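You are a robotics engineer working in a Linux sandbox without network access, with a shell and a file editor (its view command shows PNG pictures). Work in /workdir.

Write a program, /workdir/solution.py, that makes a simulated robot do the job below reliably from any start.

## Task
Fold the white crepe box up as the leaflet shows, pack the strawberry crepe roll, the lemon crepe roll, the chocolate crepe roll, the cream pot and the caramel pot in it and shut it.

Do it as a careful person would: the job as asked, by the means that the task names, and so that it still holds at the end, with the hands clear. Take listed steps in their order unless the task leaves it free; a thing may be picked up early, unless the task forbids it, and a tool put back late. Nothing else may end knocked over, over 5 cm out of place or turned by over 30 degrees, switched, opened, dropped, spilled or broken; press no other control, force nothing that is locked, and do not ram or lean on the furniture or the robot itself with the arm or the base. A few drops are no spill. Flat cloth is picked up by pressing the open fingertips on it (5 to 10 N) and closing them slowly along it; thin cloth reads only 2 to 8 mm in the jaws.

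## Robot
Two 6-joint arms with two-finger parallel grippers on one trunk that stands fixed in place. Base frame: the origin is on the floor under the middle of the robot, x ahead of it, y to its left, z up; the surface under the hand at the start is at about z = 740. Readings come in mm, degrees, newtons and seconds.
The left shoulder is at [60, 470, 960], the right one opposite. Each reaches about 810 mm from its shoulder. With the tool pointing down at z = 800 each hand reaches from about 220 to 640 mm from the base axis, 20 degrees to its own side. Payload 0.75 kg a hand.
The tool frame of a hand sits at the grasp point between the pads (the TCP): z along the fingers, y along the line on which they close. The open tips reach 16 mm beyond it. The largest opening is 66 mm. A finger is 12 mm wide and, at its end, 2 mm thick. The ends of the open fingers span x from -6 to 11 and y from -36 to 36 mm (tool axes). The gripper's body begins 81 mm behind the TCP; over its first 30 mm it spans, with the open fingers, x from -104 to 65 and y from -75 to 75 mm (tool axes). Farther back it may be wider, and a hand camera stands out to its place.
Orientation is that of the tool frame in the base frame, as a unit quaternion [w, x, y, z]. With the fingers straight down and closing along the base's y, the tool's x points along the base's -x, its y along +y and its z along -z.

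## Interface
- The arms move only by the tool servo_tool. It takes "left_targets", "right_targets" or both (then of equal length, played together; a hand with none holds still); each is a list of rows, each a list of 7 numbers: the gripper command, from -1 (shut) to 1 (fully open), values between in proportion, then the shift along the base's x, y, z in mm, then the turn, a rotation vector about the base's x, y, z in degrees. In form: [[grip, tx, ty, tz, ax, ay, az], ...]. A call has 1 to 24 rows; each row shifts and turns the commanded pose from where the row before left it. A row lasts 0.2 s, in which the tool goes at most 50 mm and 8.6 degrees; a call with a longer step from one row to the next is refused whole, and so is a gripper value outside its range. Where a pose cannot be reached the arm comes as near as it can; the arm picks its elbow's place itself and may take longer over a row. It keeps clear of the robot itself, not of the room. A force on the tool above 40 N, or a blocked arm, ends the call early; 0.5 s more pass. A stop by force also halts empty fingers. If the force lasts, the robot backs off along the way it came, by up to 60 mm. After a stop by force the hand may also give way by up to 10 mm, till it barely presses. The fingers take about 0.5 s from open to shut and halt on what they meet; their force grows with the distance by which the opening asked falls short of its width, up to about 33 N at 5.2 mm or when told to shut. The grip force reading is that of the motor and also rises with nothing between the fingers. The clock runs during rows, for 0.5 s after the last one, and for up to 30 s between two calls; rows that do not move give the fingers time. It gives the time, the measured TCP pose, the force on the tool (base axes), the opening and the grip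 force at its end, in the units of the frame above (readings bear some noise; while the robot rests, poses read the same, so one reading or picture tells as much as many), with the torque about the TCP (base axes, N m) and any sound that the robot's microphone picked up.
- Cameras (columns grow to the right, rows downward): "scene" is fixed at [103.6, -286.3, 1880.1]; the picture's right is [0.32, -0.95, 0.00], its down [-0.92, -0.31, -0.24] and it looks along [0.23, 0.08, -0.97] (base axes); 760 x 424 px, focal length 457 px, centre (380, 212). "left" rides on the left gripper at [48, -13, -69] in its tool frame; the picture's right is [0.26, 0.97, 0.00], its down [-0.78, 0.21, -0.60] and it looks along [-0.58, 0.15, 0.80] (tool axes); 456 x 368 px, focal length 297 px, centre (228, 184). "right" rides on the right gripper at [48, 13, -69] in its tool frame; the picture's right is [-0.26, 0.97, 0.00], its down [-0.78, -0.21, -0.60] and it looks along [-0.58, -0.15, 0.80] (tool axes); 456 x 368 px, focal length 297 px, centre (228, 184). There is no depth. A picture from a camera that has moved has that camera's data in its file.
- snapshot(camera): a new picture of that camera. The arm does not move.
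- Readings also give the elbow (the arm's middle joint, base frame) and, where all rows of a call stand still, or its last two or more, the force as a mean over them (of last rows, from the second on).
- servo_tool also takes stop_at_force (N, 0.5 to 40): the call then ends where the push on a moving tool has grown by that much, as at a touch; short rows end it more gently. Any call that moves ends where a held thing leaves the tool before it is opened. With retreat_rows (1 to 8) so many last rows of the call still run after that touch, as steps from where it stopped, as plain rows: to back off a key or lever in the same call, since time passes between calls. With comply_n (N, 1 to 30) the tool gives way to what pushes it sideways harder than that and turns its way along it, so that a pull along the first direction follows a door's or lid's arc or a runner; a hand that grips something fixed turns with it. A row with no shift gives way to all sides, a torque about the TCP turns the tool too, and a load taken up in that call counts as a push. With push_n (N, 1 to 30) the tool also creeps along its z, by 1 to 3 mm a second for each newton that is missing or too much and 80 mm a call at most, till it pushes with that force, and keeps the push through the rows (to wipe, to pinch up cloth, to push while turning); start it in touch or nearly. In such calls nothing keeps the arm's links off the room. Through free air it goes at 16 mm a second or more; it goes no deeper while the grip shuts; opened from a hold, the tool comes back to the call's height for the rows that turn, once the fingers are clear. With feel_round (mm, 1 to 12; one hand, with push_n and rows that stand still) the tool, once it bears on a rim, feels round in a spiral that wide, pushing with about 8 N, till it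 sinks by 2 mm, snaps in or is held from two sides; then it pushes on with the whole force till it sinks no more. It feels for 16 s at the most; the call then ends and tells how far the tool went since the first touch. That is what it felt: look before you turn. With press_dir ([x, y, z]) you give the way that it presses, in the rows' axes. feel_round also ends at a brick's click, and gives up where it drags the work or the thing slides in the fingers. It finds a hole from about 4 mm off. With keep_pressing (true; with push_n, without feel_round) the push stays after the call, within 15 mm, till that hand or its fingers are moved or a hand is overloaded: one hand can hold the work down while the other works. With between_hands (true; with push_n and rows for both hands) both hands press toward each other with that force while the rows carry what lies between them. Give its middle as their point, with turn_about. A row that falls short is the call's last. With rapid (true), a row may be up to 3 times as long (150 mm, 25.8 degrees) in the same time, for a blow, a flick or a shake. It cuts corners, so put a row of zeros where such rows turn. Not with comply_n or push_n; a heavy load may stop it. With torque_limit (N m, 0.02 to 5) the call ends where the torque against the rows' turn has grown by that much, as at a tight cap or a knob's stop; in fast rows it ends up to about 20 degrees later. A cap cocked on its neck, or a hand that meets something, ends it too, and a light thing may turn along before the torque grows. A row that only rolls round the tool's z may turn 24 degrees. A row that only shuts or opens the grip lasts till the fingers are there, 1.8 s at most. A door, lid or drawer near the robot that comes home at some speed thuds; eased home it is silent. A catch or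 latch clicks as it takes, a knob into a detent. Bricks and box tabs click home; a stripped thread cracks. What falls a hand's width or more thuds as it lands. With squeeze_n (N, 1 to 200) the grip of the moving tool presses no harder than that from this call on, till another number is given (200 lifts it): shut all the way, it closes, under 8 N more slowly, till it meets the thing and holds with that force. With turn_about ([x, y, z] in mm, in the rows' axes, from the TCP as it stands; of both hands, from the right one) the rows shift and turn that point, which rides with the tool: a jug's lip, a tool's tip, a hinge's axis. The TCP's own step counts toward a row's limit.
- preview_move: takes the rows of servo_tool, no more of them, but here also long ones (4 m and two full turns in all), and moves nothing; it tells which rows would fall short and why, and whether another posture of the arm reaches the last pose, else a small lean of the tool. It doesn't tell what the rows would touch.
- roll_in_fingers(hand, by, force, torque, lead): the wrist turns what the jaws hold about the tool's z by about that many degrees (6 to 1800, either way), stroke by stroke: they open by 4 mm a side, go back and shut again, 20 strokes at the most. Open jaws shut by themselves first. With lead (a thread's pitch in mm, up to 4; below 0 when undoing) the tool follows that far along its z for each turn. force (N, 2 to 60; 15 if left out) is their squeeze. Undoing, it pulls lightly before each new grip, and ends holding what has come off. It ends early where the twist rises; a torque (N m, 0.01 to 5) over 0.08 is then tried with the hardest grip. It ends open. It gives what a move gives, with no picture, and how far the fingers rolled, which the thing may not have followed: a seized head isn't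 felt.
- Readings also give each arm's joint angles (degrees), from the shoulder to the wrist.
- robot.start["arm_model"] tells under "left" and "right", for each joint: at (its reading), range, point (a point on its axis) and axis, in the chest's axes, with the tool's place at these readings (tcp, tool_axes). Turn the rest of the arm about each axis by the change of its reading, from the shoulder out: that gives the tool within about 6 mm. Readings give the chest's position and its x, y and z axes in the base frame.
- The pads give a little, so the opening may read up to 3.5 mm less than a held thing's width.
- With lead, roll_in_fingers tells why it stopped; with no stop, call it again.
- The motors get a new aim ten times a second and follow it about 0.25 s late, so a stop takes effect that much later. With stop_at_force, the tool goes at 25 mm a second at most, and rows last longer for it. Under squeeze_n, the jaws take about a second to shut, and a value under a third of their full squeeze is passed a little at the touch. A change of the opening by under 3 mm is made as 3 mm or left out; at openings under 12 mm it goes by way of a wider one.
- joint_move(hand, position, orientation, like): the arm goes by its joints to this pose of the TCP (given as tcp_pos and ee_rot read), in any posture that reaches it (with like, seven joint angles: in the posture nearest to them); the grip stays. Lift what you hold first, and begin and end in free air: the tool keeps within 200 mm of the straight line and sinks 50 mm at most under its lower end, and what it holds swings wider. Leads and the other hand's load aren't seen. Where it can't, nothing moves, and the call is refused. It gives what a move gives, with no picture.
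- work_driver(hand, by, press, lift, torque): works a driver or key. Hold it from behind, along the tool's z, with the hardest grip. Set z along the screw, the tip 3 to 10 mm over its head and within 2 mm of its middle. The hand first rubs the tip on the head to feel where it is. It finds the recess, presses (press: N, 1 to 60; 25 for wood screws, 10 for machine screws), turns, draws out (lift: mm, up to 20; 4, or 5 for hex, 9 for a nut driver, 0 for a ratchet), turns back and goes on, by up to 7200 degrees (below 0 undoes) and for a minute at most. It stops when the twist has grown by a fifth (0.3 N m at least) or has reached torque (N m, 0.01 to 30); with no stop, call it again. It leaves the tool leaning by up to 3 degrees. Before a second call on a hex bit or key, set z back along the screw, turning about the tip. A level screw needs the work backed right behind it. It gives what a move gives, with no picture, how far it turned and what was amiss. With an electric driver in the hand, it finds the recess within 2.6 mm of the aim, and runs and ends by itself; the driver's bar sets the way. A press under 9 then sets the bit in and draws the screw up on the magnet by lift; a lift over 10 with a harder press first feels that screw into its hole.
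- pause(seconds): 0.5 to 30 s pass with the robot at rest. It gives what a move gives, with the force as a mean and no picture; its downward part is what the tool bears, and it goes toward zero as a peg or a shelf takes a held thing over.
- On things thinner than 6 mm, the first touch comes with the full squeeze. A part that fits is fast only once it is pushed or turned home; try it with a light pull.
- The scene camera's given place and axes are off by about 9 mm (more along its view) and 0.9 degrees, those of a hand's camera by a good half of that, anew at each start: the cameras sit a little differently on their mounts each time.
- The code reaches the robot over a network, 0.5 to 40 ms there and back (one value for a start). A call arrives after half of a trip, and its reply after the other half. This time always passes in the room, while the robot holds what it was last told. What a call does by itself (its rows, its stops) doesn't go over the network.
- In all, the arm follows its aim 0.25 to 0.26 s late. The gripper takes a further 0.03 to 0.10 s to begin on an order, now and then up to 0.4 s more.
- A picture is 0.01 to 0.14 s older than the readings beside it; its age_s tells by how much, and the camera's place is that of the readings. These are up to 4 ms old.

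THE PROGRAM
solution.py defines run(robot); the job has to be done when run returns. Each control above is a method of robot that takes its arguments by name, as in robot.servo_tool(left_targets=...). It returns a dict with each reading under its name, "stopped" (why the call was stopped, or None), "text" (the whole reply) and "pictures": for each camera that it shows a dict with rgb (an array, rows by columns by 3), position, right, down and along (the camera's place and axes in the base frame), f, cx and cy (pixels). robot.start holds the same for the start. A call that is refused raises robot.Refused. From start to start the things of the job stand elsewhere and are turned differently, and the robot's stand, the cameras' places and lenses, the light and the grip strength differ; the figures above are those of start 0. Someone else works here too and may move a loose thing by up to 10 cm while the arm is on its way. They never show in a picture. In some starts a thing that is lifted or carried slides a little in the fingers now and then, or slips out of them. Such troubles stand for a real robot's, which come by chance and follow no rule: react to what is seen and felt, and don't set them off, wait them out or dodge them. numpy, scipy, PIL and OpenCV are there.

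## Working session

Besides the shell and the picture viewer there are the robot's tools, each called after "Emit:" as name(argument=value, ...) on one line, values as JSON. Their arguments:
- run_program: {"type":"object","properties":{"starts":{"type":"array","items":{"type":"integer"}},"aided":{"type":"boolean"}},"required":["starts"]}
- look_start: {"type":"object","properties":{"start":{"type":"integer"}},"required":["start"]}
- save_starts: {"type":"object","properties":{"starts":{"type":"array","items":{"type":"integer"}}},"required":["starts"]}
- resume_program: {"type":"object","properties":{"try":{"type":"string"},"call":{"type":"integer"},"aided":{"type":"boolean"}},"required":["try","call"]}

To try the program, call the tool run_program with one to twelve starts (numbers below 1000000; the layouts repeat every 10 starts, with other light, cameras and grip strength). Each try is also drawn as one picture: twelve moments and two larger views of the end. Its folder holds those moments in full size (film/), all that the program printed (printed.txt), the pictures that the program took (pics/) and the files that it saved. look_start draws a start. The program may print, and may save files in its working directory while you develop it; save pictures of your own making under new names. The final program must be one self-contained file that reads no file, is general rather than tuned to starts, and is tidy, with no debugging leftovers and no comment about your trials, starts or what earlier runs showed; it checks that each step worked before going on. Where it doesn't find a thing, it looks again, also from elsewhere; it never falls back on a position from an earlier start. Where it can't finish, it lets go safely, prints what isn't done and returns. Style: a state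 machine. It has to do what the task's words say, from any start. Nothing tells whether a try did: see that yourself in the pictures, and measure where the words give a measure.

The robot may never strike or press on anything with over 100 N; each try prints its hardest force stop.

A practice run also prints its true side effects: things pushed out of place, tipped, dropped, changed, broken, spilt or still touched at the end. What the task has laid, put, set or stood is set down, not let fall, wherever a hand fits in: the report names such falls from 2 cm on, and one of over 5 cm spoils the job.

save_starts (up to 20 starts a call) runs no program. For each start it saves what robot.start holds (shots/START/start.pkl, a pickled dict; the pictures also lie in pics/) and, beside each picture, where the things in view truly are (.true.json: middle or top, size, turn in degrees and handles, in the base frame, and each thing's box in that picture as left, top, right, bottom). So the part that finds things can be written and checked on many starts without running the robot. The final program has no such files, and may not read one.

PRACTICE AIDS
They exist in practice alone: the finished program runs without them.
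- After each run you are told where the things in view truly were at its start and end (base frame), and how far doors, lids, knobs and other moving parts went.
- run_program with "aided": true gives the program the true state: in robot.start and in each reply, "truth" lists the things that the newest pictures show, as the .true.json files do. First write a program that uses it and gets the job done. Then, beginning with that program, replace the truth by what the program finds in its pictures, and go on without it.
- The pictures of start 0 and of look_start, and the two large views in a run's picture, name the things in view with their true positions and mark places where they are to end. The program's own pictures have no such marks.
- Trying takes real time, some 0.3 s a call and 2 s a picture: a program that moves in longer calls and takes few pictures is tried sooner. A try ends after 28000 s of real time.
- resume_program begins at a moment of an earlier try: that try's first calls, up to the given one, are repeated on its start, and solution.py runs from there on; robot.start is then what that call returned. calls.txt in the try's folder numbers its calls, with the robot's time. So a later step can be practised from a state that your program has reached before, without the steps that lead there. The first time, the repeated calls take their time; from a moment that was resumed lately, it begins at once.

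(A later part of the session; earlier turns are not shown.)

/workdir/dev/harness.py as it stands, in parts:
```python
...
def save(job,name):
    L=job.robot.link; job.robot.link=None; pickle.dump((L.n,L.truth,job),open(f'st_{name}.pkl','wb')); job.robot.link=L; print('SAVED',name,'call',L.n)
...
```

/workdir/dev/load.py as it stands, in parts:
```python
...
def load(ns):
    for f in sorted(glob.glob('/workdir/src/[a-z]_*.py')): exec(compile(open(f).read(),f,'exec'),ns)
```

Emit:
run_program(starts=[300,301,302,303,304,305,306,307,308,309])

```text
start 300: the program ran to its end; ended at 1099 s after 753 calls; force stops 0; side effects: none; picture: runs/125_start300/film.png
truly, at the start (base frame, mm): white crepe box middle [397.0, 154.0, 741.0], turned 178.0 degrees; strawberry crepe roll middle [451.0, 466.0, 750.0], turned -32.0 degrees; white crepe box inside top [397.0, 152.0, 743.0], turned 178.0 degrees; lemon crepe roll middle [654.0, 356.0, 750.0], turned -144.0 degrees; chocolate crepe roll middle [624.0, -430.0, 750.0], turned -144.0 degrees; cream pot middle [348.0, -395.0, 750.0], turned -99.0 degrees; caramel pot middle [328.0, -513.0, 750.0], turned -80.0 degrees; white crepe box lid flap middle [385.0, -231.0, 741.0], turned to 0.0 degrees (shut 90.0, open 0.0); white crepe box lid middle [389.0, -107.0, 741.0], turned to 0.0 degrees (shut 90.0, open 0.0); white crepe box right side middle [269.0, 158.0, 741.0], turned to 0.0 degrees (shut 90.0, open 0.0); white crepe box right lid wing middle [271.0, -107.0, 741.0], turned to 0.0 degrees (shut 90.0, open 0.0); white crepe box back wall middle [393.0, 21.0, 741.0], turned to -0.0 degrees (shut 90.0, open 0.0); white crepe box right back ear middle [265.0, 25.0, 741.0], turned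 to 0.0 degrees (shut 90.0, open 0.0); white crepe box left lid wing middle [507.0, -115.0, 741.0], turned to 0.0 degrees (shut 90.0, open 0.0); white crepe box front wall middle [401.0, 287.0, 741.0], turned to -0.0 degrees (shut 90.0, open 0.0); white crepe box right front ear middle [273.0, 290.0, 741.0], turned to -0.0 degrees (shut 90.0, open 0.0)
truly, at the end (base frame, mm): white crepe box right back ear middle [334.0, -103.0, 768.0], turned to 89.9 degrees (shut 90.0, open 0.0); white crepe box wall top middle [409.0, 103.0, 795.0], turned to 82.8 degrees (shut 90.0, open 0.0); white crepe box right side middle [306.0, 1.0, 768.0], turned to 89.5 degrees (shut 90.0, open 0.0); white crepe box right lid wing middle [312.0, -3.0, 771.0], turned to 93.3 degrees (shut 90.0, open 0.0); white crepe box front wall middle [409.0, 107.0, 768.0], turned to 89.5 degrees (shut 90.0, open 0.0); white crepe box inner wall middle [409.0, 99.0, 769.0], turned to 96.4 degrees (shut 90.0, open 0.0); white crepe box back wall middle [406.0, -108.0, 768.0], turned to 87.9 degrees (shut 90.0, open 0.0); white crepe box lid flap middle [409.0, 95.0, 767.0], turned to 86.3 degrees (shut 90.0, open 0.0); white crepe box lid middle [407.0, -7.0, 792.0], turned to 93.5 degrees (shut 90.0, open 0.0)
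truly, parts that move: white crepe box lid flap turns from 90 (shut) to 0 (open) degrees: 0 at the start, 0 to 121.3 on the way, 86.3 at the end; white crepe box lid turns from 90 (shut) to 0 (open) degrees: 0 at the start, -0.2 to 93.5 on the way, 93.5 at the end; white crepe box right side turns from 90 (shut) to 0 (open) degrees: 0 at the start, 0 to 135.5 on the way, 89.5 at the end; white crepe box right lid wing turns from 90 (shut) to 0 (open) degrees: 0 at the start, 0 to 167.2 on the way, 93.3 at the end; white crepe box back wall turns from 90 (shut) to 0 (open) degrees: -0 at the start, -2.7 to 90.5 on the way, 87.9 at the end; white crepe box right back ear turns from 90 (shut) to 0 (open) degrees: 0 at the start, -1.3 to 159.9 on the way, 89.9 at the end; white crepe box left lid wing turns from 90 (shut) to 0 (open) degrees: 0 at the start, 0 to 169.5 on the way, 95.2 at the end; white crepe box front wall turns from 90 (shut) to 0 (open) degrees: -0 at the start, -0.2 to 91.1 on the way, 89.5 at the end
The box is folded, packed and shut.

start 301: the program ran to its end; ended at 1268 s after 860 calls; force stops 0; side effects: none; picture: runs/125_start301/film.png
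truly, at the start (base frame, mm): white crepe box middle [487.0, -20.0, 741.0], turned -178.0 degrees; strawberry crepe roll middle [384.0, 328.0, 750.0], turned -49.0 degrees; white crepe box inside top [487.0, -22.0, 743.0], turned -178.0 degrees; lemon crepe roll middle [609.0, 349.0, 750.0], turned -95.0 degrees; chocolate crepe roll middle [735.0, -402.0, 750.0], turned 110.0 degrees; cream pot middle [339.0, -415.0, 750.0], turned -160.0 degrees; caramel pot middle [585.0, -493.0, 750.0], turned 176.0 degrees; white crepe box right lid wing middle [378.0, -289.0, 741.0], turned to 0.0 degrees (shut 90.0, open 0.0); white crepe box lid middle [496.0, -281.0, 741.0], turned to 0.0 degrees (shut 90.0, open 0.0); white crepe box lid flap middle [500.0, -405.0, 741.0], turned to 0.0 degrees (shut 90.0, open 0.0); white crepe box right back ear middle [363.0, -157.0, 741.0], turned to 0.0 degrees (shut 90.0, open 0.0); white crepe box back wall middle [491.0, -153.0, 741.0], turned to -0.0 degrees (shut 90.0, open 0.0); white crepe box right front ear middle [354.0, 108.0, 741.0], turned to -0.0 degrees (shut 90.0, open 0.0); white crepe box right side middle [358.0, -25.0, 741.0], turned to 0.0 degrees (shut 90.0, open 0.0); white crepe box left lid wing middle [614.0, -281.0, 741.0], turned to 0.0 degrees (shut 90.0, open 0.0); white crepe box left back ear middle [619.0, -148.0, 741.0], turned to 0.0 degrees (shut 90.0, open 0.0)
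truly, at the end (base frame, mm): white crepe box middle [407.0, 8.0, 741.0], turned 180.0 degrees; white crepe box right back ear middle [335.0, -95.0, 768.0], turned to 90.3 degrees (shut 90.0, open 0.0); white crepe box wall top middle [408.0, 111.0, 795.0], turned to 86.0 degrees (shut 90.0, open 0.0); white crepe box right side middle [306.0, 8.0, 768.0], turned to 89.4 degrees (shut 90.0, open 0.0); white crepe box right lid wing middle [311.0, 5.0, 771.0], turned to 92.0 degrees (shut 90.0, open 0.0); white crepe box front wall middle [408.0, 115.0, 768.0], turned to 89.5 degrees (shut 90.0, open 0.0); white crepe box inner wall middle [408.0, 108.0, 769.0], turned to 93.2 degrees (shut 90.0, open 0.0); white crepe box lid flap middle [408.0, 103.0, 768.0], turned to 86.9 degrees (shut 90.0, open 0.0); white crepe box back wall middle [407.0, -100.0, 768.0], turned to 88.2 degrees (shut 90.0, open 0.0); white crepe box lid middle [407.0, 1.0, 792.0], turned to 93.0 degrees (shut 90.0, open 0.0)
truly, parts that move: white crepe box right lid wing turns from 90 (shut) to 0 (open) degrees: 0 at the start, 0 to 164.5 on the way, 92 at the end; white crepe box lid turns from 90 (shut) to 0 (open) degrees: 0 at the start, -1.4 to 93 on the way, 93 at the end; white crepe box lid flap turns from 90 (shut) to 0 (open) degrees: 0 at the start, 0 to 122.3 on the way, 86.9 at the end; white crepe box right back ear turns from 90 (shut) to 0 (open) degrees: 0 at the start, -1 to 158.7 on the way, 90.3 at the end; white crepe box back wall turns from 90 (shut) to 0 (open) degrees: -0 at the start, -0.8 to 90.5 on the way, 88.2 at the end; white crepe box right front ear turns from 90 (shut) to 0 (open) degrees: -0 at the start, -12 to 155.9 on the way, 90.9 at the end; white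 crepe box right side turns from 90 (shut) to 0 (open) degrees: 0 at the start, 0 to 141.7 on the way, 89.4 at the end; white crepe box left lid wing turns from 90 (shut) to 0 (open) degrees: 0 at the start, 0 to 165.7 on the way, 94 at the end
The box is folded, packed and shut.

start 302: the program ran to its end; ended at 1339 s after 900 calls; force stops 1, the hardest at 40 N; side effects: none; picture: runs/125_start302/film.png
truly, at the start (base frame, mm): white crepe box middle [447.0, -49.0, 741.0], turned 2.0 degrees; strawberry crepe roll middle [435.0, 433.0, 750.0], turned -143.0 degrees; white crepe box inside top [447.0, -47.0, 743.0], turned 2.0 degrees; lemon crepe roll middle [591.0, 417.0, 750.0], turned -131.0 degrees; chocolate crepe roll middle [347.0, -393.0, 750.0], turned -29.0 degrees; cream pot middle [344.0, -538.0, 750.0], turned 166.0 degrees; caramel pot middle [474.0, -521.0, 750.0], turned -147.0 degrees; white crepe box left back ear middle [314.0, 79.0, 741.0], turned to 0.0 degrees (shut 90.0, open 0.0); white crepe box left front ear middle [325.0, -186.0, 741.0], turned to -0.0 degrees (shut 90.0, open 0.0); white crepe box left side middle [319.0, -54.0, 741.0], turned to 0.0 degrees (shut 90.0, open 0.0); white crepe box wall top middle [454.0, -212.0, 741.0], turned to -0.0 degrees (shut 90.0, open 0.0); white crepe box front wall middle [453.0, -182.0, 741.0], turned to -0.0 degrees (shut 90.0, open 0.0); white crepe box inner wall middle [455.0, -241.0, 741.0], turned to 0.0 degrees (shut 90.0, open 0.0); white crepe box left lid wing middle [319.0, 212.0, 741.0], turned to 0.0 degrees (shut 90.0, open 0.0); white crepe box back wall middle [442.0, 85.0, 741.0], turned to -0.0 degrees (shut 90.0, open 0.0); white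 crepe box lid middle [437.0, 213.0, 741.0], turned to 0.0 degrees (shut 90.0, open 0.0)
truly, at the end (base frame, mm): white crepe box middle [411.0, -13.0, 741.0], turned 0.0 degrees; strawberry crepe roll middle [459.0, 19.0, 753.0], turned -91.0 degrees; lemon crepe roll middle [404.0, 15.0, 753.0], turned -91.0 degrees; chocolate crepe roll middle [357.0, 10.0, 753.0], turned 89.0 degrees; cream pot middle [442.0, -82.0, 753.0], turned -84.0 degrees; caramel pot middle [375.0, -78.0, 753.0], turned -58.0 degrees; white crepe box left back ear middle [339.0, 90.0, 768.0], turned to 90.2 degrees (shut 90.0, open 0.0); white crepe box left side middle [310.0, -13.0, 768.0], turned to 89.5 degrees (shut 90.0, open 0.0); white crepe box left lid wing middle [314.0, -9.0, 771.0], turned to 88.5 degrees (shut 90.0, open 0.0); white crepe box wall top middle [412.0, -116.0, 795.0], turned to 84.9 degrees (shut 90.0, open 0.0)
truly, parts that move: white crepe box left back ear turns from 90 (shut) to 0 (open) degrees: 0 at the start, -1 to 156.2 on the way, 90.2 at the end; white crepe box left front ear turns from 90 (shut) to 0 (open) degrees: -0 at the start, -7.7 to 156.8 on the way, 90.9 at the end; white crepe box left side turns from 90 (shut) to 0 (open) degrees: 0 at the start, 0 to 139.7 on the way, 89.5 at the end; white crepe box wall top turns from 90 (shut) to 0 (open) degrees: -0 at the start, -0.3 to 87 on the way, 84.9 at the end; white crepe box front wall turns from 90 (shut) to 0 (open) degrees: -0 at the start, -0.2 to 90.5 on the way, 89.5 at the end; white crepe box inner wall turns from 90 (shut) to 0 (open) degrees: 0 at the start, 0 to 125.6 on the way, 94.3 at the end; white crepe box left lid wing turns from 90 (shut) to 0 (open) degrees: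 0 at the start, 0 to 163.6 on the way, 88.5 at the end; white crepe box back wall turns from 90 (shut) to 0 (open) degrees: -0 at the start, -0.4 to 90.5 on the way, 88.1 at the end
Setback in packing: what the fingers held has left them
The box is folded, packed and shut.

start 303: the program ran to its end; ended at 1140 s after 759 calls; force stops 0; side effects: none; picture: runs/125_start303/film.png
truly, at the start (base frame, mm): white crepe box middle [446.0, 94.0, 741.0], turned -174.0 degrees; strawberry crepe roll middle [510.0, 460.0, 750.0], turned 2.0 degrees; white crepe box inside top [446.0, 93.0, 743.0], turned -174.0 degrees; lemon crepe roll middle [376.0, 347.0, 750.0], turned 18.0 degrees; chocolate crepe roll middle [641.0, -338.0, 750.0], turned 161.0 degrees; cream pot middle [482.0, -394.0, 750.0], turned 10.0 degrees; caramel pot middle [545.0, -498.0, 750.0], turned -169.0 degrees; white crepe box lid flap middle [485.0, -289.0, 741.0], turned to 0.0 degrees (shut 90.0, open 0.0); white crepe box lid middle [473.0, -166.0, 741.0], turned to 0.0 degrees (shut 90.0, open 0.0); white crepe box right lid wing middle [356.0, -181.0, 741.0], turned to 0.0 degrees (shut 90.0, open 0.0); white crepe box right side middle [319.0, 81.0, 741.0], turned to 0.0 degrees (shut 90.0, open 0.0); white crepe box left lid wing middle [591.0, -157.0, 741.0], turned to 0.0 degrees (shut 90.0, open 0.0); white crepe box right back ear middle [332.0, -51.0, 741.0], turned to 0.0 degrees (shut 90.0, open 0.0); white crepe box right front ear middle [305.0, 213.0, 741.0], turned to -0.0 degrees (shut 90.0, open 0.0); white crepe box back wall middle [460.0, -38.0, 741.0], turned to -0.0 degrees (shut 90.0, open 0.0); white crepe box front wall middle [433.0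, 227.0, 741.0], turned to -0.0 degrees (shut 90.0, open 0.0)
truly, at the end (base frame, mm): white crepe box middle [401.0, -2.0, 741.0], turned 180.0 degrees; white crepe box right back ear middle [328.0, -105.0, 768.0], turned to 90.1 degrees (shut 90.0, open 0.0); white crepe box wall top middle [401.0, 102.0, 795.0], turned to 86.5 degrees (shut 90.0, open 0.0); white crepe box right lid wing middle [305.0, -5.0, 772.0], turned to 92.5 degrees (shut 90.0, open 0.0); white crepe box right side middle [299.0, -1.0, 768.0], turned to 89.4 degrees (shut 90.0, open 0.0); white crepe box back wall middle [400.0, -109.0, 768.0], turned to 88.0 degrees (shut 90.0, open 0.0); white crepe box front wall middle [401.0, 105.0, 768.0], turned to 89.5 degrees (shut 90.0, open 0.0); white crepe box inner wall middle [401.0, 98.0, 769.0], turned to 92.7 degrees (shut 90.0, open 0.0); white crepe box lid flap middle [401.0, 93.0, 769.0], turned to 86.9 degrees (shut 90.0, open 0.0); white crepe box lid middle [401.0, -9.0, 793.0], turned to 92.9 degrees (shut 90.0, open 0.0)
truly, parts that move: white crepe box lid flap turns from 90 (shut) to 0 (open) degrees: 0 at the start, 0 to 126.1 on the way, 86.9 at the end; white crepe box lid turns from 90 (shut) to 0 (open) degrees: 0 at the start, -0.2 to 92.9 on the way, 92.9 at the end; white crepe box right lid wing turns from 90 (shut) to 0 (open) degrees: 0 at the start, 0 to 168 on the way, 92.5 at the end; white crepe box right side turns from 90 (shut) to 0 (open) degrees: 0 at the start, 0 to 135 on the way, 89.4 at the end; white crepe box left lid wing turns from 90 (shut) to 0 (open) degrees: 0 at the start, 0 to 162.7 on the way, 90.8 at the end; white crepe box right back ear turns from 90 (shut) to 0 (open) degrees: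 0 at the start, -1 to 155.3 on the way, 90.1 at the end; white crepe box right front ear turns from 90 (shut) to 0 (open) degrees: -0 at the start, -1 to 155.7 on the way, 89.6 at the end; white crepe box back wall turns from 90 (shut) to 0 (open) degrees: -0 at the start, -1 to 90.5 on the way, 88 at the end
The box is folded, packed and shut.

start 304: the program ran to its end; ended at 1196 s after 815 calls; force stops 0; side effects: none; picture: runs/125_start304/film.png
truly, at the start (base frame, mm): white crepe box middle [465.0, 59.0, 741.0], turned -175.0 degrees; strawberry crepe roll middle [405.0, 438.0, 750.0], turned 113.0 degrees; white crepe box inside top [465.0, 57.0, 743.0], turned -175.0 degrees; lemon crepe roll middle [694.0, 336.0, 750.0], turned -178.0 degrees; chocolate crepe roll middle [404.0, -426.0, 750.0], turned -164.0 degrees; cream pot middle [303.0, -165.0, 750.0], turned -116.0 degrees; caramel pot middle [668.0, -334.0, 750.0], turned -6.0 degrees; white crepe box right back ear middle [350.0, -85.0, 741.0], turned to 0.0 degrees (shut 90.0, open 0.0); white crepe box right front ear middle [325.0, 178.0, 741.0], turned to -0.0 degrees (shut 90.0, open 0.0); white crepe box right lid wing middle [372.0, -216.0, 741.0], turned to 0.0 degrees (shut 90.0, open 0.0); white crepe box right side middle [337.0, 47.0, 741.0], turned to 0.0 degrees (shut 90.0, open 0.0); white crepe box back wall middle [477.0, -74.0, 741.0], turned to -0.0 degrees (shut 90.0, open 0.0); white crepe box front wall middle [452.0, 191.0, 741.0], turned to -0.0 degrees (shut 90.0, open 0.0); white crepe box wall top middle [449.0, 221.0, 741.0], turned to -0.0 degrees (shut 90.0, open 0.0); white crepe box lid middle [490.0, -201.0, 741.0], turned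 to 0.0 degrees (shut 90.0, open 0.0); white crepe box inner wall middle [447.0, 250.0, 741.0], turned to 0.0 degrees (shut 90.0, open 0.0)
truly, at the end (base frame, mm): white crepe box right back ear middle [331.0, -104.0, 768.0], turned to 90.0 degrees (shut 90.0, open 0.0); white crepe box back wall middle [404.0, -108.0, 768.0], turned to 88.0 degrees (shut 90.0, open 0.0); white crepe box right lid wing middle [309.0, -5.0, 772.0], turned to 96.1 degrees (shut 90.0, open 0.0); white crepe box right side middle [302.0, -1.0, 768.0], turned to 89.4 degrees (shut 90.0, open 0.0); white crepe box wall top middle [403.0, 103.0, 795.0], turned to 84.9 degrees (shut 90.0, open 0.0); white crepe box lid middle [403.0, -8.0, 793.0], turned to 93.0 degrees (shut 90.0, open 0.0); white crepe box front wall middle [403.0, 106.0, 768.0], turned to 89.5 degrees (shut 90.0, open 0.0); white crepe box inner wall middle [403.0, 99.0, 769.0], turned to 94.3 degrees (shut 90.0, open 0.0); white crepe box lid flap middle [403.0, 94.0, 769.0], turned to 86.9 degrees (shut 90.0, open 0.0)
truly, parts that move: white crepe box right back ear turns from 90 (shut) to 0 (open) degrees: 0 at the start, -1 to 155.4 on the way, 90 at the end; white crepe box right front ear turns from 90 (shut) to 0 (open) degrees: -0 at the start, -13.3 to 156.2 on the way, 89.6 at the end; white crepe box right lid wing turns from 90 (shut) to 0 (open) degrees: 0 at the start, 0 to 168.2 on the way, 96.1 at the end; white crepe box right side turns from 90 (shut) to 0 (open) degrees: 0 at the start, 0 to 142.3 on the way, 89.4 at the end; white crepe box back wall turns from 90 (shut) to 0 (open) degrees: -0 at the start, -1.8 to 90.5 on the way, 88 at the end; white crepe box front wall turns from 90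 (shut) to 0 (open) degrees: -0 at the start, -0.2 to 90.5 on the way, 89.5 at the end; white crepe box wall top turns from 90 (shut) to 0 (open) degrees: -0 at the start, -0.8 to 87 on the way, 84.9 at the end; white crepe box lid turns from 90 (shut) to 0 (open) degrees: 0 at the start, -0.7 to 93 on the way, 93 at the end
The box is folded, packed and shut.

start 305: the program ran to its end; ended at 1363 s after 882 calls; force stops 2, the hardest at 40 N; side effects: none; picture: runs/125_start305/film.png
truly, at the start (base frame, mm): white crepe box middle [403.0, 8.0, 741.0], turned 158.0 degrees; strawberry crepe roll middle [324.0, 419.0, 750.0], turned 125.0 degrees; white crepe box inside top [402.0, 6.0, 743.0], turned 158.0 degrees; lemon crepe roll middle [626.0, 372.0, 750.0], turned 5.0 degrees; chocolate crepe roll middle [392.0, -511.0, 750.0], turned 166.0 degrees; cream pot middle [566.0, -303.0, 750.0], turned -111.0 degrees; caramel pot middle [695.0, -282.0, 750.0], turned -39.0 degrees; white crepe box back wall middle [353.0, -116.0, 741.0], turned to -0.0 degrees (shut 90.0, open 0.0); white crepe box lid middle [305.0, -234.0, 741.0], turned to 0.0 degrees (shut 90.0, open 0.0); white crepe box right front ear middle [333.0, 179.0, 741.0], turned to -0.0 degrees (shut 90.0, open 0.0); white crepe box left back ear middle [472.0, -163.0, 741.0], turned to 0.0 degrees (shut 90.0, open 0.0); white crepe box left lid wing middle [413.0, -282.0, 741.0], turned to 0.0 degrees (shut 90.0, open 0.0); white crepe box right side middle [284.0, 56.0, 741.0], turned to 0.0 degrees (shut 90.0, open 0.0); white crepe box front wall middle [452.0, 132.0, 741.0], turned to -0.0 degrees (shut 90.0, open 0.0); white crepe box wall top middle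 [463.0, 159.0, 741.0], turned to -0.0 degrees (shut 90.0, open 0.0); white crepe box inner wall middle [474.0, 187.0, 741.0], turned to 0.0 degrees (shut 90.0, open 0.0)
truly, at the end (base frame, mm): white crepe box back wall middle [405.0, -119.0, 768.0], turned to 88.4 degrees (shut 90.0, open 0.0)
truly, parts that move: white crepe box back wall turns from 90 (shut) to 0 (open) degrees: -0 at the start, -0.7 to 90.5 on the way, 88.4 at the end; white crepe box lid turns from 90 (shut) to 0 (open) degrees: 0 at the start, -0.1 to 93.2 on the way, 93.2 at the end; white crepe box right front ear turns from 90 (shut) to 0 (open) degrees: -0 at the start, -9.6 to 156.9 on the way, 89.6 at the end; white crepe box left back ear turns from 90 (shut) to 0 (open) degrees: 0 at the start, -8.3 to 158.5 on the way, 90.5 at the end; white crepe box left lid wing turns from 90 (shut) to 0 (open) degrees: 0 at the start, 0 to 166.8 on the way, 92.7 at the end; white crepe box right side turns from 90 (shut) to 0 (open) degrees: 0 at the start, 0 to 140.6 on the way, 89.5 at the end; white crepe box front wall turns from 90 (shut) to 0 (open) degrees: -0 at the start, -0.2 to 90.5 on the way, 89.5 at the end; white crepe box wall top turns from 90 (shut) to 0 (open) degrees: -0 at the start, -0.4 to 87.6 on the way, 85 at the end
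Setback in far_side: stopped in row 3 (right hand): the force on the tool passed its limit at 40 N (the readings are from after the stop); the commanded pose is now the measured one
Setback in far_side: stopped in row 7 (right hand): the force on the tool passed its limit at 40 N (the readings are from after the stop); the commanded pose is now the measured one
The box is folded, packed and shut.

start 306: the program ran to its end; ended at 1226 s after 824 calls; force stops 1, the hardest at 40 N; side effects: none; picture: runs/125_start306/film.png
truly, at the start (base frame, mm): white crepe box middle [437.0, 29.0, 741.0], turned 175.0 degrees; strawberry crepe roll middle [337.0, 269.0, 750.0], turned 62.0 degrees; white crepe box inside top [437.0, 28.0, 743.0], turned 175.0 degrees; lemon crepe roll middle [553.0, 361.0, 750.0], turned 165.0 degrees; chocolate crepe roll middle [591.0, -385.0, 750.0], turned -9.0 degrees; cream pot middle [582.0, -525.0, 750.0], turned -39.0 degrees; caramel pot middle [443.0, -480.0, 750.0], turned -56.0 degrees; white crepe box lid middle [414.0, -231.0, 741.0], turned to 0.0 degrees (shut 90.0, open 0.0); white crepe box left lid wing middle [531.0, -245.0, 741.0], turned to 0.0 degrees (shut 90.0, open 0.0); white crepe box lid flap middle [403.0, -354.0, 741.0], turned to 0.0 degrees (shut 90.0, open 0.0); white crepe box right lid wing middle [296.0, -224.0, 741.0], turned to 0.0 degrees (shut 90.0, open 0.0); white crepe box back wall middle [425.0, -104.0, 741.0], turned to -0.0 degrees (shut 90.0, open 0.0); white crepe box left back ear middle [553.0, -114.0, 741.0], turned to 0.0 degrees (shut 90.0, open 0.0); white crepe box right side middle [310.0, 41.0, 741.0], turned to 0.0 degrees (shut 90.0, open 0.0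); white crepe box right front ear middle [322.0, 173.0, 741.0], turned to -0.0 degrees (shut 90.0, open 0.0); white crepe box right back ear middle [298.0, -91.0, 741.0], turned to 0.0 degrees (shut 90.0, open 0.0)
truly, at the end (base frame, mm): white crepe box right lid wing middle [303.0, -10.0, 771.0], turned to 89.7 degrees (shut 90.0, open 0.0); white crepe box right side middle [298.0, -7.0, 768.0], turned to 89.5 degrees (shut 90.0, open 0.0); white crepe box wall top middle [400.0, 97.0, 795.0], turned to 84.1 degrees (shut 90.0, open 0.0); white crepe box back wall middle [400.0, -114.0, 768.0], turned to 88.1 degrees (shut 90.0, open 0.0); white crepe box front wall middle [400.0, 101.0, 768.0], turned to 89.5 degrees (shut 90.0, open 0.0); white crepe box inner wall middle [400.0, 93.0, 769.0], turned to 95.1 degrees (shut 90.0, open 0.0)
truly, parts that move: white crepe box lid turns from 90 (shut) to 0 (open) degrees: 0 at the start, -0.1 to 93.3 on the way, 93.3 at the end; white crepe box left lid wing turns from 90 (shut) to 0 (open) degrees: 0 at the start, 0 to 165.7 on the way, 94.7 at the end; white crepe box lid flap turns from 90 (shut) to 0 (open) degrees: 0 at the start, 0 to 119.8 on the way, 86.6 at the end; white crepe box right lid wing turns from 90 (shut) to 0 (open) degrees: 0 at the start, 0 to 167 on the way, 89.7 at the end; white crepe box back wall turns from 90 (shut) to 0 (open) degrees: -0 at the start, -0.5 to 90.5 on the way, 88.1 at the end; white crepe box left back ear turns from 90 (shut) to 0 (open) degrees: 0 at the start, -0.5 to 159.3 on the way, 90.1 at the end; white crepe box right side turns from 90 (shut) to 0 (open) degrees: 0 at the start, 0 to 139.8 on the way, 89.5 at the end; white crepe box right front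 ear turns from 90 (shut) to 0 (open) degrees: -0 at the start, -7.9 to 158.2 on the way, 89.6 at the end
The box is folded, packed and shut.

start 307: the program ran to its end; ended at 1261 s after 873 calls; force stops 1, the hardest at 40 N; side effects: none; picture: runs/125_start307/film.png
truly, at the start (base frame, mm): white crepe box middle [382.0, 119.0, 741.0], turned -178.0 degrees; strawberry crepe roll middle [369.0, 434.0, 750.0], turned 124.0 degrees; white crepe box inside top [382.0, 118.0, 743.0], turned -178.0 degrees; lemon crepe roll middle [658.0, 469.0, 750.0], turned 116.0 degrees; chocolate crepe roll middle [541.0, -427.0, 750.0], turned -160.0 degrees; cream pot middle [376.0, -387.0, 750.0], turned -77.0 degrees; caramel pot middle [307.0, -403.0, 750.0], turned -171.0 degrees; white crepe box right side middle [254.0, 114.0, 741.0], turned to 0.0 degrees (shut 90.0, open 0.0); white crepe box right lid wing middle [274.0, -150.0, 741.0], turned to 0.0 degrees (shut 90.0, open 0.0); white crepe box lid middle [392.0, -142.0, 741.0], turned to 0.0 degrees (shut 90.0, open 0.0); white crepe box front wall middle [377.0, 252.0, 741.0], turned to -0.0 degrees (shut 90.0, open 0.0); white crepe box right front ear middle [249.0, 247.0, 741.0], turned to -0.0 degrees (shut 90.0, open 0.0); white crepe box back wall middle [387.0, -14.0, 741.0], turned to -0.0 degrees (shut 90.0, open 0.0); white crepe box right back ear middle [259.0, -18.0, 741.0], turned to 0.0 degrees (shut 90.0, open 0.0); white crepe box wall top middle [376.0, 282.0, 741.0], turned to -0.0 degrees (shut 90.0, open 0.0); white crepe box lid flap middle [397.0, -265.0, 741.0], turned to 0.0 degrees (shut 90.0, open 0.0)
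truly, at the end (base frame, mm): white crepe box middle [404.0, -6.0, 741.0], turned 180.0 degrees; white crepe box right back ear middle [331.0, -109.0, 768.0], turned to 90.0 degrees (shut 90.0, open 0.0); white crepe box right lid wing middle [307.0, -9.0, 772.0], turned to 92.2 degrees (shut 90.0, open 0.0); white crepe box right side middle [302.0, -6.0, 768.0], turned to 89.4 degrees (shut 90.0, open 0.0); white crepe box wall top middle [404.0, 98.0, 795.0], turned to 84.0 degrees (shut 90.0, open 0.0); white crepe box back wall middle [403.0, -114.0, 768.0], turned to 88.0 degrees (shut 90.0, open 0.0); white crepe box front wall middle [404.0, 101.0, 768.0], turned to 89.5 degrees (shut 90.0, open 0.0); white crepe box inner wall middle [404.0, 94.0, 769.0], turned to 95.1 degrees (shut 90.0, open 0.0); white crepe box lid flap middle [404.0, 89.0, 770.0], turned to 87.1 degrees (shut 90.0, open 0.0); white crepe box lid middle [404.0, -13.0, 793.0], turned to 92.8 degrees (shut 90.0, open 0.0)
truly, parts that move: white crepe box right side turns from 90 (shut) to 0 (open) degrees: 0 at the start, 0 to 141.5 on the way, 89.4 at the end; white crepe box right lid wing turns from 90 (shut) to 0 (open) degrees: 0 at the start, 0 to 167.6 on the way, 92.2 at the end; white crepe box lid turns from 90 (shut) to 0 (open) degrees: 0 at the start, -0.2 to 92.8 on the way, 92.8 at the end; white crepe box front wall turns from 90 (shut) to 0 (open) degrees: -0 at the start, -0.2 to 90.5 on the way, 89.5 at the end; white crepe box right front ear turns from 90 (shut) to 0 (open) degrees: -0 at the start, -11.6 to 158.3 on the way, 89.6 at the end; white crepe box back wall turns from 90 (shut) to 0 (open) degrees: -0 at the start, -1 to 90.5 on the way, 88 at the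 end; white crepe box right back ear turns from 90 (shut) to 0 (open) degrees: 0 at the start, -1.1 to 155.6 on the way, 90 at the end; white crepe box wall top turns from 90 (shut) to 0 (open) degrees: -0 at the start, -0.4 to 86.4 on the way, 84 at the end
The box is folded, packed and shut.

start 308: the program ran to its end; ended at 1248 s after 824 calls; force stops 1, the hardest at 40 N; side effects: none; picture: runs/125_start308/film.png
truly, at the start (base frame, mm): white crepe box middle [338.0, 122.0, 741.0], turned 162.0 degrees; strawberry crepe roll middle [322.0, 466.0, 750.0], turned -99.0 degrees; white crepe box inside top [338.0, 120.0, 743.0], turned 162.0 degrees; lemon crepe roll middle [511.0, 485.0, 750.0], turned 174.0 degrees; chocolate crepe roll middle [416.0, -287.0, 750.0], turned -11.0 degrees; cream pot middle [601.0, -288.0, 750.0], turned 13.0 degrees; caramel pot middle [353.0, -364.0, 750.0], turned -43.0 degrees; white crepe box left lid wing middle [368.0, -167.0, 741.0], turned to 0.0 degrees (shut 90.0, open 0.0); white crepe box lid middle [257.0, -126.0, 741.0], turned to 0.0 degrees (shut 90.0, open 0.0); white crepe box left back ear middle [419.0, -44.0, 741.0], turned to 0.0 degrees (shut 90.0, open 0.0); white crepe box back wall middle [297.0, -5.0, 741.0], turned to -0.0 degrees (shut 90.0, open 0.0); white crepe box right side middle [217.0, 162.0, 741.0], turned to 0.0 degrees (shut 90.0, open 0.0); white crepe box front wall middle [380.0, 249.0, 741.0], turned to -0.0 degrees (shut 90.0, open 0.0); white crepe box lid flap middle [219.0, -244.0, 741.0], turned to 0.0 degrees (shut 90.0, open 0.0); white crepe box wall top middle [389.0, 277.0, 741.0], turned to -0.0 degrees (shut 90.0, open 0.0); white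 crepe box right front ear middle [258.0, 288.0, 741.0], turned to -0.0 degrees (shut 90.0, open 0.0)
truly, at the end (base frame, mm): white crepe box middle [405.0, -2.0, 741.0], turned -180.0 degrees; white crepe box right lid wing middle [307.0, -6.0, 772.0], turned to 88.3 degrees (shut 90.0, open 0.0); white crepe box right side middle [303.0, -3.0, 768.0], turned to 89.4 degrees (shut 90.0, open 0.0); white crepe box wall top middle [404.0, 101.0, 795.0], turned to 85.4 degrees (shut 90.0, open 0.0); white crepe box back wall middle [406.0, -110.0, 768.0], turned to 87.9 degrees (shut 90.0, open 0.0); white crepe box front wall middle [404.0, 105.0, 768.0], turned to 89.5 degrees (shut 90.0, open 0.0); white crepe box inner wall middle [404.0, 98.0, 769.0], turned to 93.8 degrees (shut 90.0, open 0.0)
truly, parts that move: white crepe box left lid wing turns from 90 (shut) to 0 (open) degrees: 0 at the start, 0 to 158.8 on the way, 93.4 at the end; white crepe box lid turns from 90 (shut) to 0 (open) degrees: 0 at the start, -0.2 to 92.9 on the way, 92.9 at the end; white crepe box left back ear turns from 90 (shut) to 0 (open) degrees: 0 at the start, -12.7 to 160.1 on the way, 89.9 at the end; white crepe box back wall turns from 90 (shut) to 0 (open) degrees: -0 at the start, -0.7 to 90.5 on the way, 87.9 at the end; white crepe box right side turns from 90 (shut) to 0 (open) degrees: 0 at the start, 0 to 136.2 on the way, 89.4 at the end; white crepe box front wall turns from 90 (shut) to 0 (open) degrees: -0 at the start, -0.2 to 90.5 on the way, 89.5 at the end; white crepe box lid flap turns from 90 (shut) to 0 (open) degrees: 0 at the start, 0 to 122.1 on the way, 86.9 at the end; white crepe box wall top turns from 90 (shut) to 0 (open) degrees: -0 at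 the start, -0.4 to 87.4 on the way, 85.4 at the end
Setback in far_side: stopped in row 7 (right hand): the force on the tool passed its limit at 40 N (the readings are from after the stop); the commanded pose is now the measured one
The box is folded, packed and shut.

start 309: the program ran to its end; ended at 1229 s after 838 calls; force stops 0; side effects: none; picture: runs/125_start309/film.png
truly, at the start (base frame, mm): white crepe box middle [373.0, 83.0, 741.0], turned 152.0 degrees; strawberry crepe roll middle [439.0, 422.0, 750.0], turned -106.0 degrees; white crepe box inside top [372.0, 81.0, 743.0], turned 152.0 degrees; lemon crepe roll middle [619.0, 268.0, 750.0], turned 172.0 degrees; chocolate crepe roll middle [421.0, -328.0, 750.0], turned -69.0 degrees; cream pot middle [417.0, -511.0, 750.0], turned 27.0 degrees; caramel pot middle [573.0, -483.0, 750.0], turned -40.0 degrees; white crepe box left lid wing middle [355.0, -207.0, 741.0], turned to 0.0 degrees (shut 90.0, open 0.0); white crepe box right side middle [259.0, 142.0, 741.0], turned to 0.0 degrees (shut 90.0, open 0.0); white crepe box front wall middle [434.0, 201.0, 741.0], turned to -0.0 degrees (shut 90.0, open 0.0); white crepe box left back ear middle [425.0, -94.0, 741.0], turned to 0.0 degrees (shut 90.0, open 0.0); white crepe box right front ear middle [320.0, 260.0, 741.0], turned to -0.0 degrees (shut 90.0, open 0.0); white crepe box back wall middle [311.0, -35.0, 741.0], turned to -0.0 degrees (shut 90.0, open 0.0); white crepe box wall top middle [448.0, 228.0, 741.0], turned to -0.0 degrees (shut 90.0, open 0.0); white crepe box lid middle [252.0, -149.0, 741.0], turned to 0.0 degrees (shut 90.0, open 0.0); white crepe box left side middle [486.0, 24.0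, 741.0], turned to 0.0 degrees (shut 90.0, open 0.0)
truly, at the end (base frame, mm): white crepe box back wall middle [403.0, -116.0, 768.0], turned to 88.0 degrees (shut 90.0, open 0.0); white crepe box right lid wing middle [305.0, -14.0, 771.0], turned to 93.8 degrees (shut 90.0, open 0.0); white crepe box right side middle [299.0, -10.0, 768.0], turned to 89.4 degrees (shut 90.0, open 0.0); white crepe box lid middle [401.0, -15.0, 792.0], turned to 93.2 degrees (shut 90.0, open 0.0); white crepe box wall top middle [399.0, 95.0, 795.0], turned to 84.5 degrees (shut 90.0, open 0.0)
truly, parts that move: white crepe box left lid wing turns from 90 (shut) to 0 (open) degrees: 0 at the start, 0 to 172 on the way, 97.9 at the end; white crepe box right side turns from 90 (shut) to 0 (open) degrees: 0 at the start, 0 to 141.2 on the way, 89.4 at the end; white crepe box front wall turns from 90 (shut) to 0 (open) degrees: -0 at the start, -0.2 to 90.5 on the way, 89.5 at the end; white crepe box left back ear turns from 90 (shut) to 0 (open) degrees: 0 at the start, -10.9 to 158.4 on the way, 90 at the end; white crepe box right front ear turns from 90 (shut) to 0 (open) degrees: -0 at the start, -11 to 157.4 on the way, 89.6 at the end; white crepe box back wall turns from 90 (shut) to 0 (open) degrees: -0 at the start, -2.5 to 90.5 on the way, 88 at the end; white crepe box wall top turns from 90 (shut) to 0 (open) degrees: -0 at the start, -0.3 to 87.2 on the way, 84.5 at the end; white crepe box lid turns from 90 (shut) to 0 (open) degrees: 0 at the start, -0.3 to 93.2 on the way, 93.2 at the end
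The box is folded, packed and shut.
```

View /workdir/runs/125_start302/film.png

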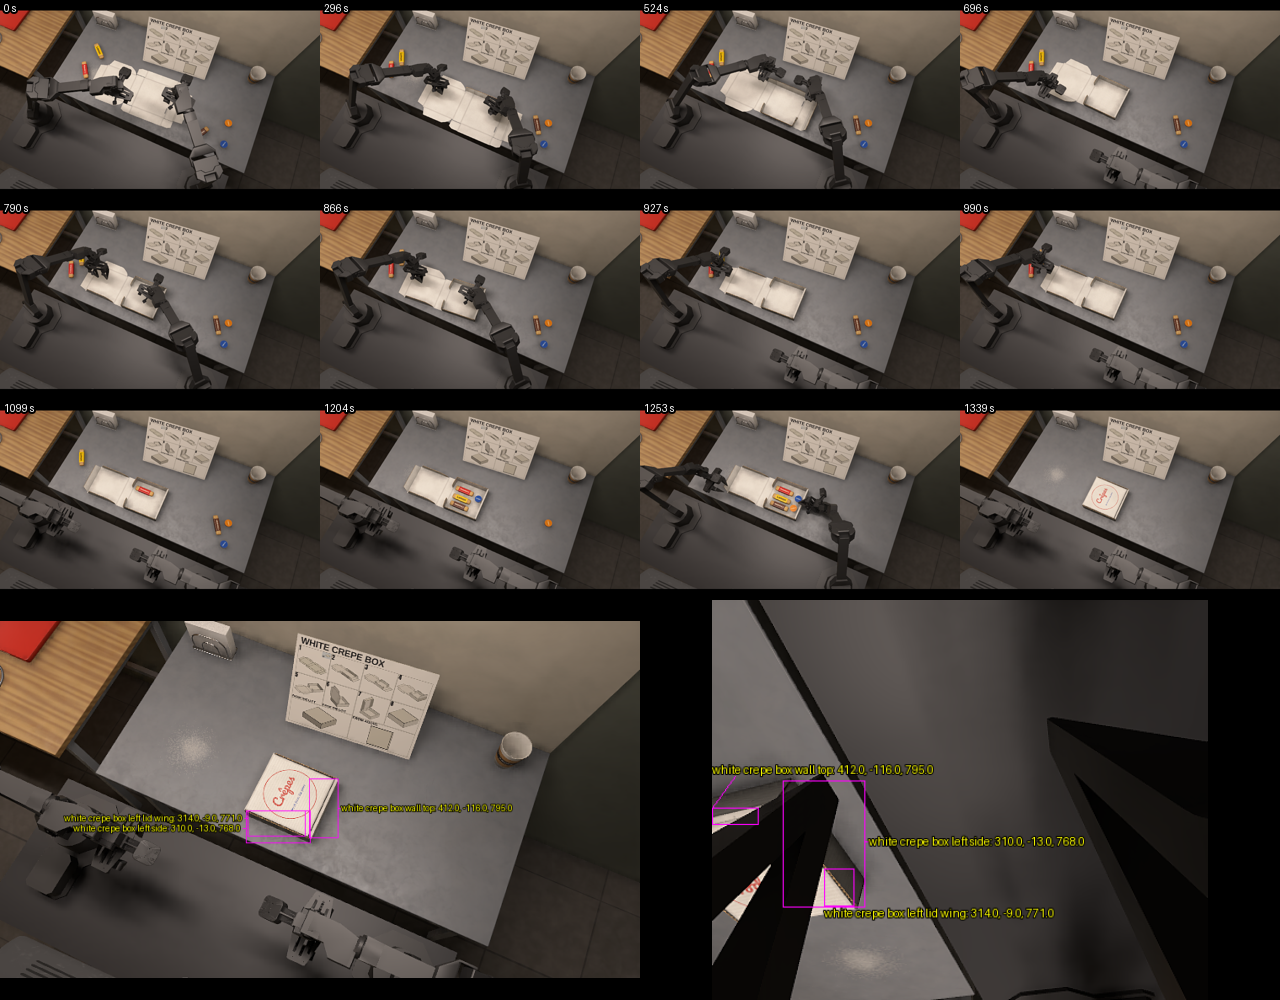

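```bash
cd /workdir; ls runs/125_start302/film runs/125_start302 | head -40; ls runs/125_start302/pics | tail -8
```

```text
runs/125_start302:
calls.txt
film
film.png
pics
printed.txt
solution.py

runs/125_start302/film:
00_0s.png
01_296s.png
02_524s.png
03_696s.png
04_790s.png
05_866s.png
06_927s.png
07_990s.png
08_1099s.png
09_1204s.png
10_1253s.png
11_1339s.png
890_left.json
890_left.png
900_scene.json
900_scene.png
928_scene.json
928_scene.png
930_right.json
930_right.png
```

```bash
cd /workdir && cat > tmp/ends.py <<'P'
import sys,glob,json,os,re
import numpy as np
from PIL import Image,ImageDraw
run=sys.argv[1]; dirs=sorted(glob.glob(f'/workdir/runs/{run}_*'))
if len(sys.argv)>2: dirs=[d for d in dirs if d.split('start')[-1] in sys.argv[2:]]
def crop(f,half=190,size=260):
    im=Image.open(f).convert('RGB'); j=json.load(open(f[:-4]+'.json'))
    j=j.get('camera',j)
    P=np.array([405,0,770])-np.array(j['position']); c=[P@np.array(j[k]) for k in ('right','down','along')]
    u,v=j['cx']+j['f']*c[0]/c[2],j['cy']+j['f']*c[1]/c[2]; r=j['f']*half/c[2]
    return im.crop((int(u-r),int(v-r),int(u+r),int(v+r))).resize((size,size),Image.LANCZOS)
tiles=[]
for d in dirs:
    pics=sorted(glob.glob(d+'/pics/*.png'),key=lambda f:int(os.path.basename(f).split('_')[0]))
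    scenes=[f for f in pics if f.endswith('scene.png')]
    # the last scene picture in which the most coloured pixels are seen in the tray
    def colour(f):
        a=np.asarray(crop(f,120,80)).astype(float); m=a.mean(2,keepdims=True)+1; ch=a/m
        return (np.abs(ch-np.median(ch.reshape(-1,3),0)).max(2)>.3).sum()
    cand=scenes[-9:-1]; sc=[colour(f) for f in cand]; best=[f for f,s in zip(cand,sc) if s>=.85*max(sc)][-1]
    hand=[f for f in pics if not f.endswith('scene.png')][-1]
    row=[crop(best),crop(scenes[-1]),Image.open(hand).convert('RGB').resize((322,260))]
    o=Image.new('RGB',(842,260)); x=0
    for r in row: o.paste(r,(x,0)); x+=r.width
    ImageDraw.Draw(o).text((3,3),os.path.basename(d)+' '+os.path.basename(best),fill=(255,255,0)); tiles.append(o)
rows=(len(tiles)+1)//2; o=Image.new('RGB',(1684,260*rows))
for i,t in enumerate(tiles): o.paste(t,((i%2)*842,(i//2)*260))
o.save('/workdir/tmp/sh.png')
P
python3 tmp/ends.py 125
```

```text
(no output)
```

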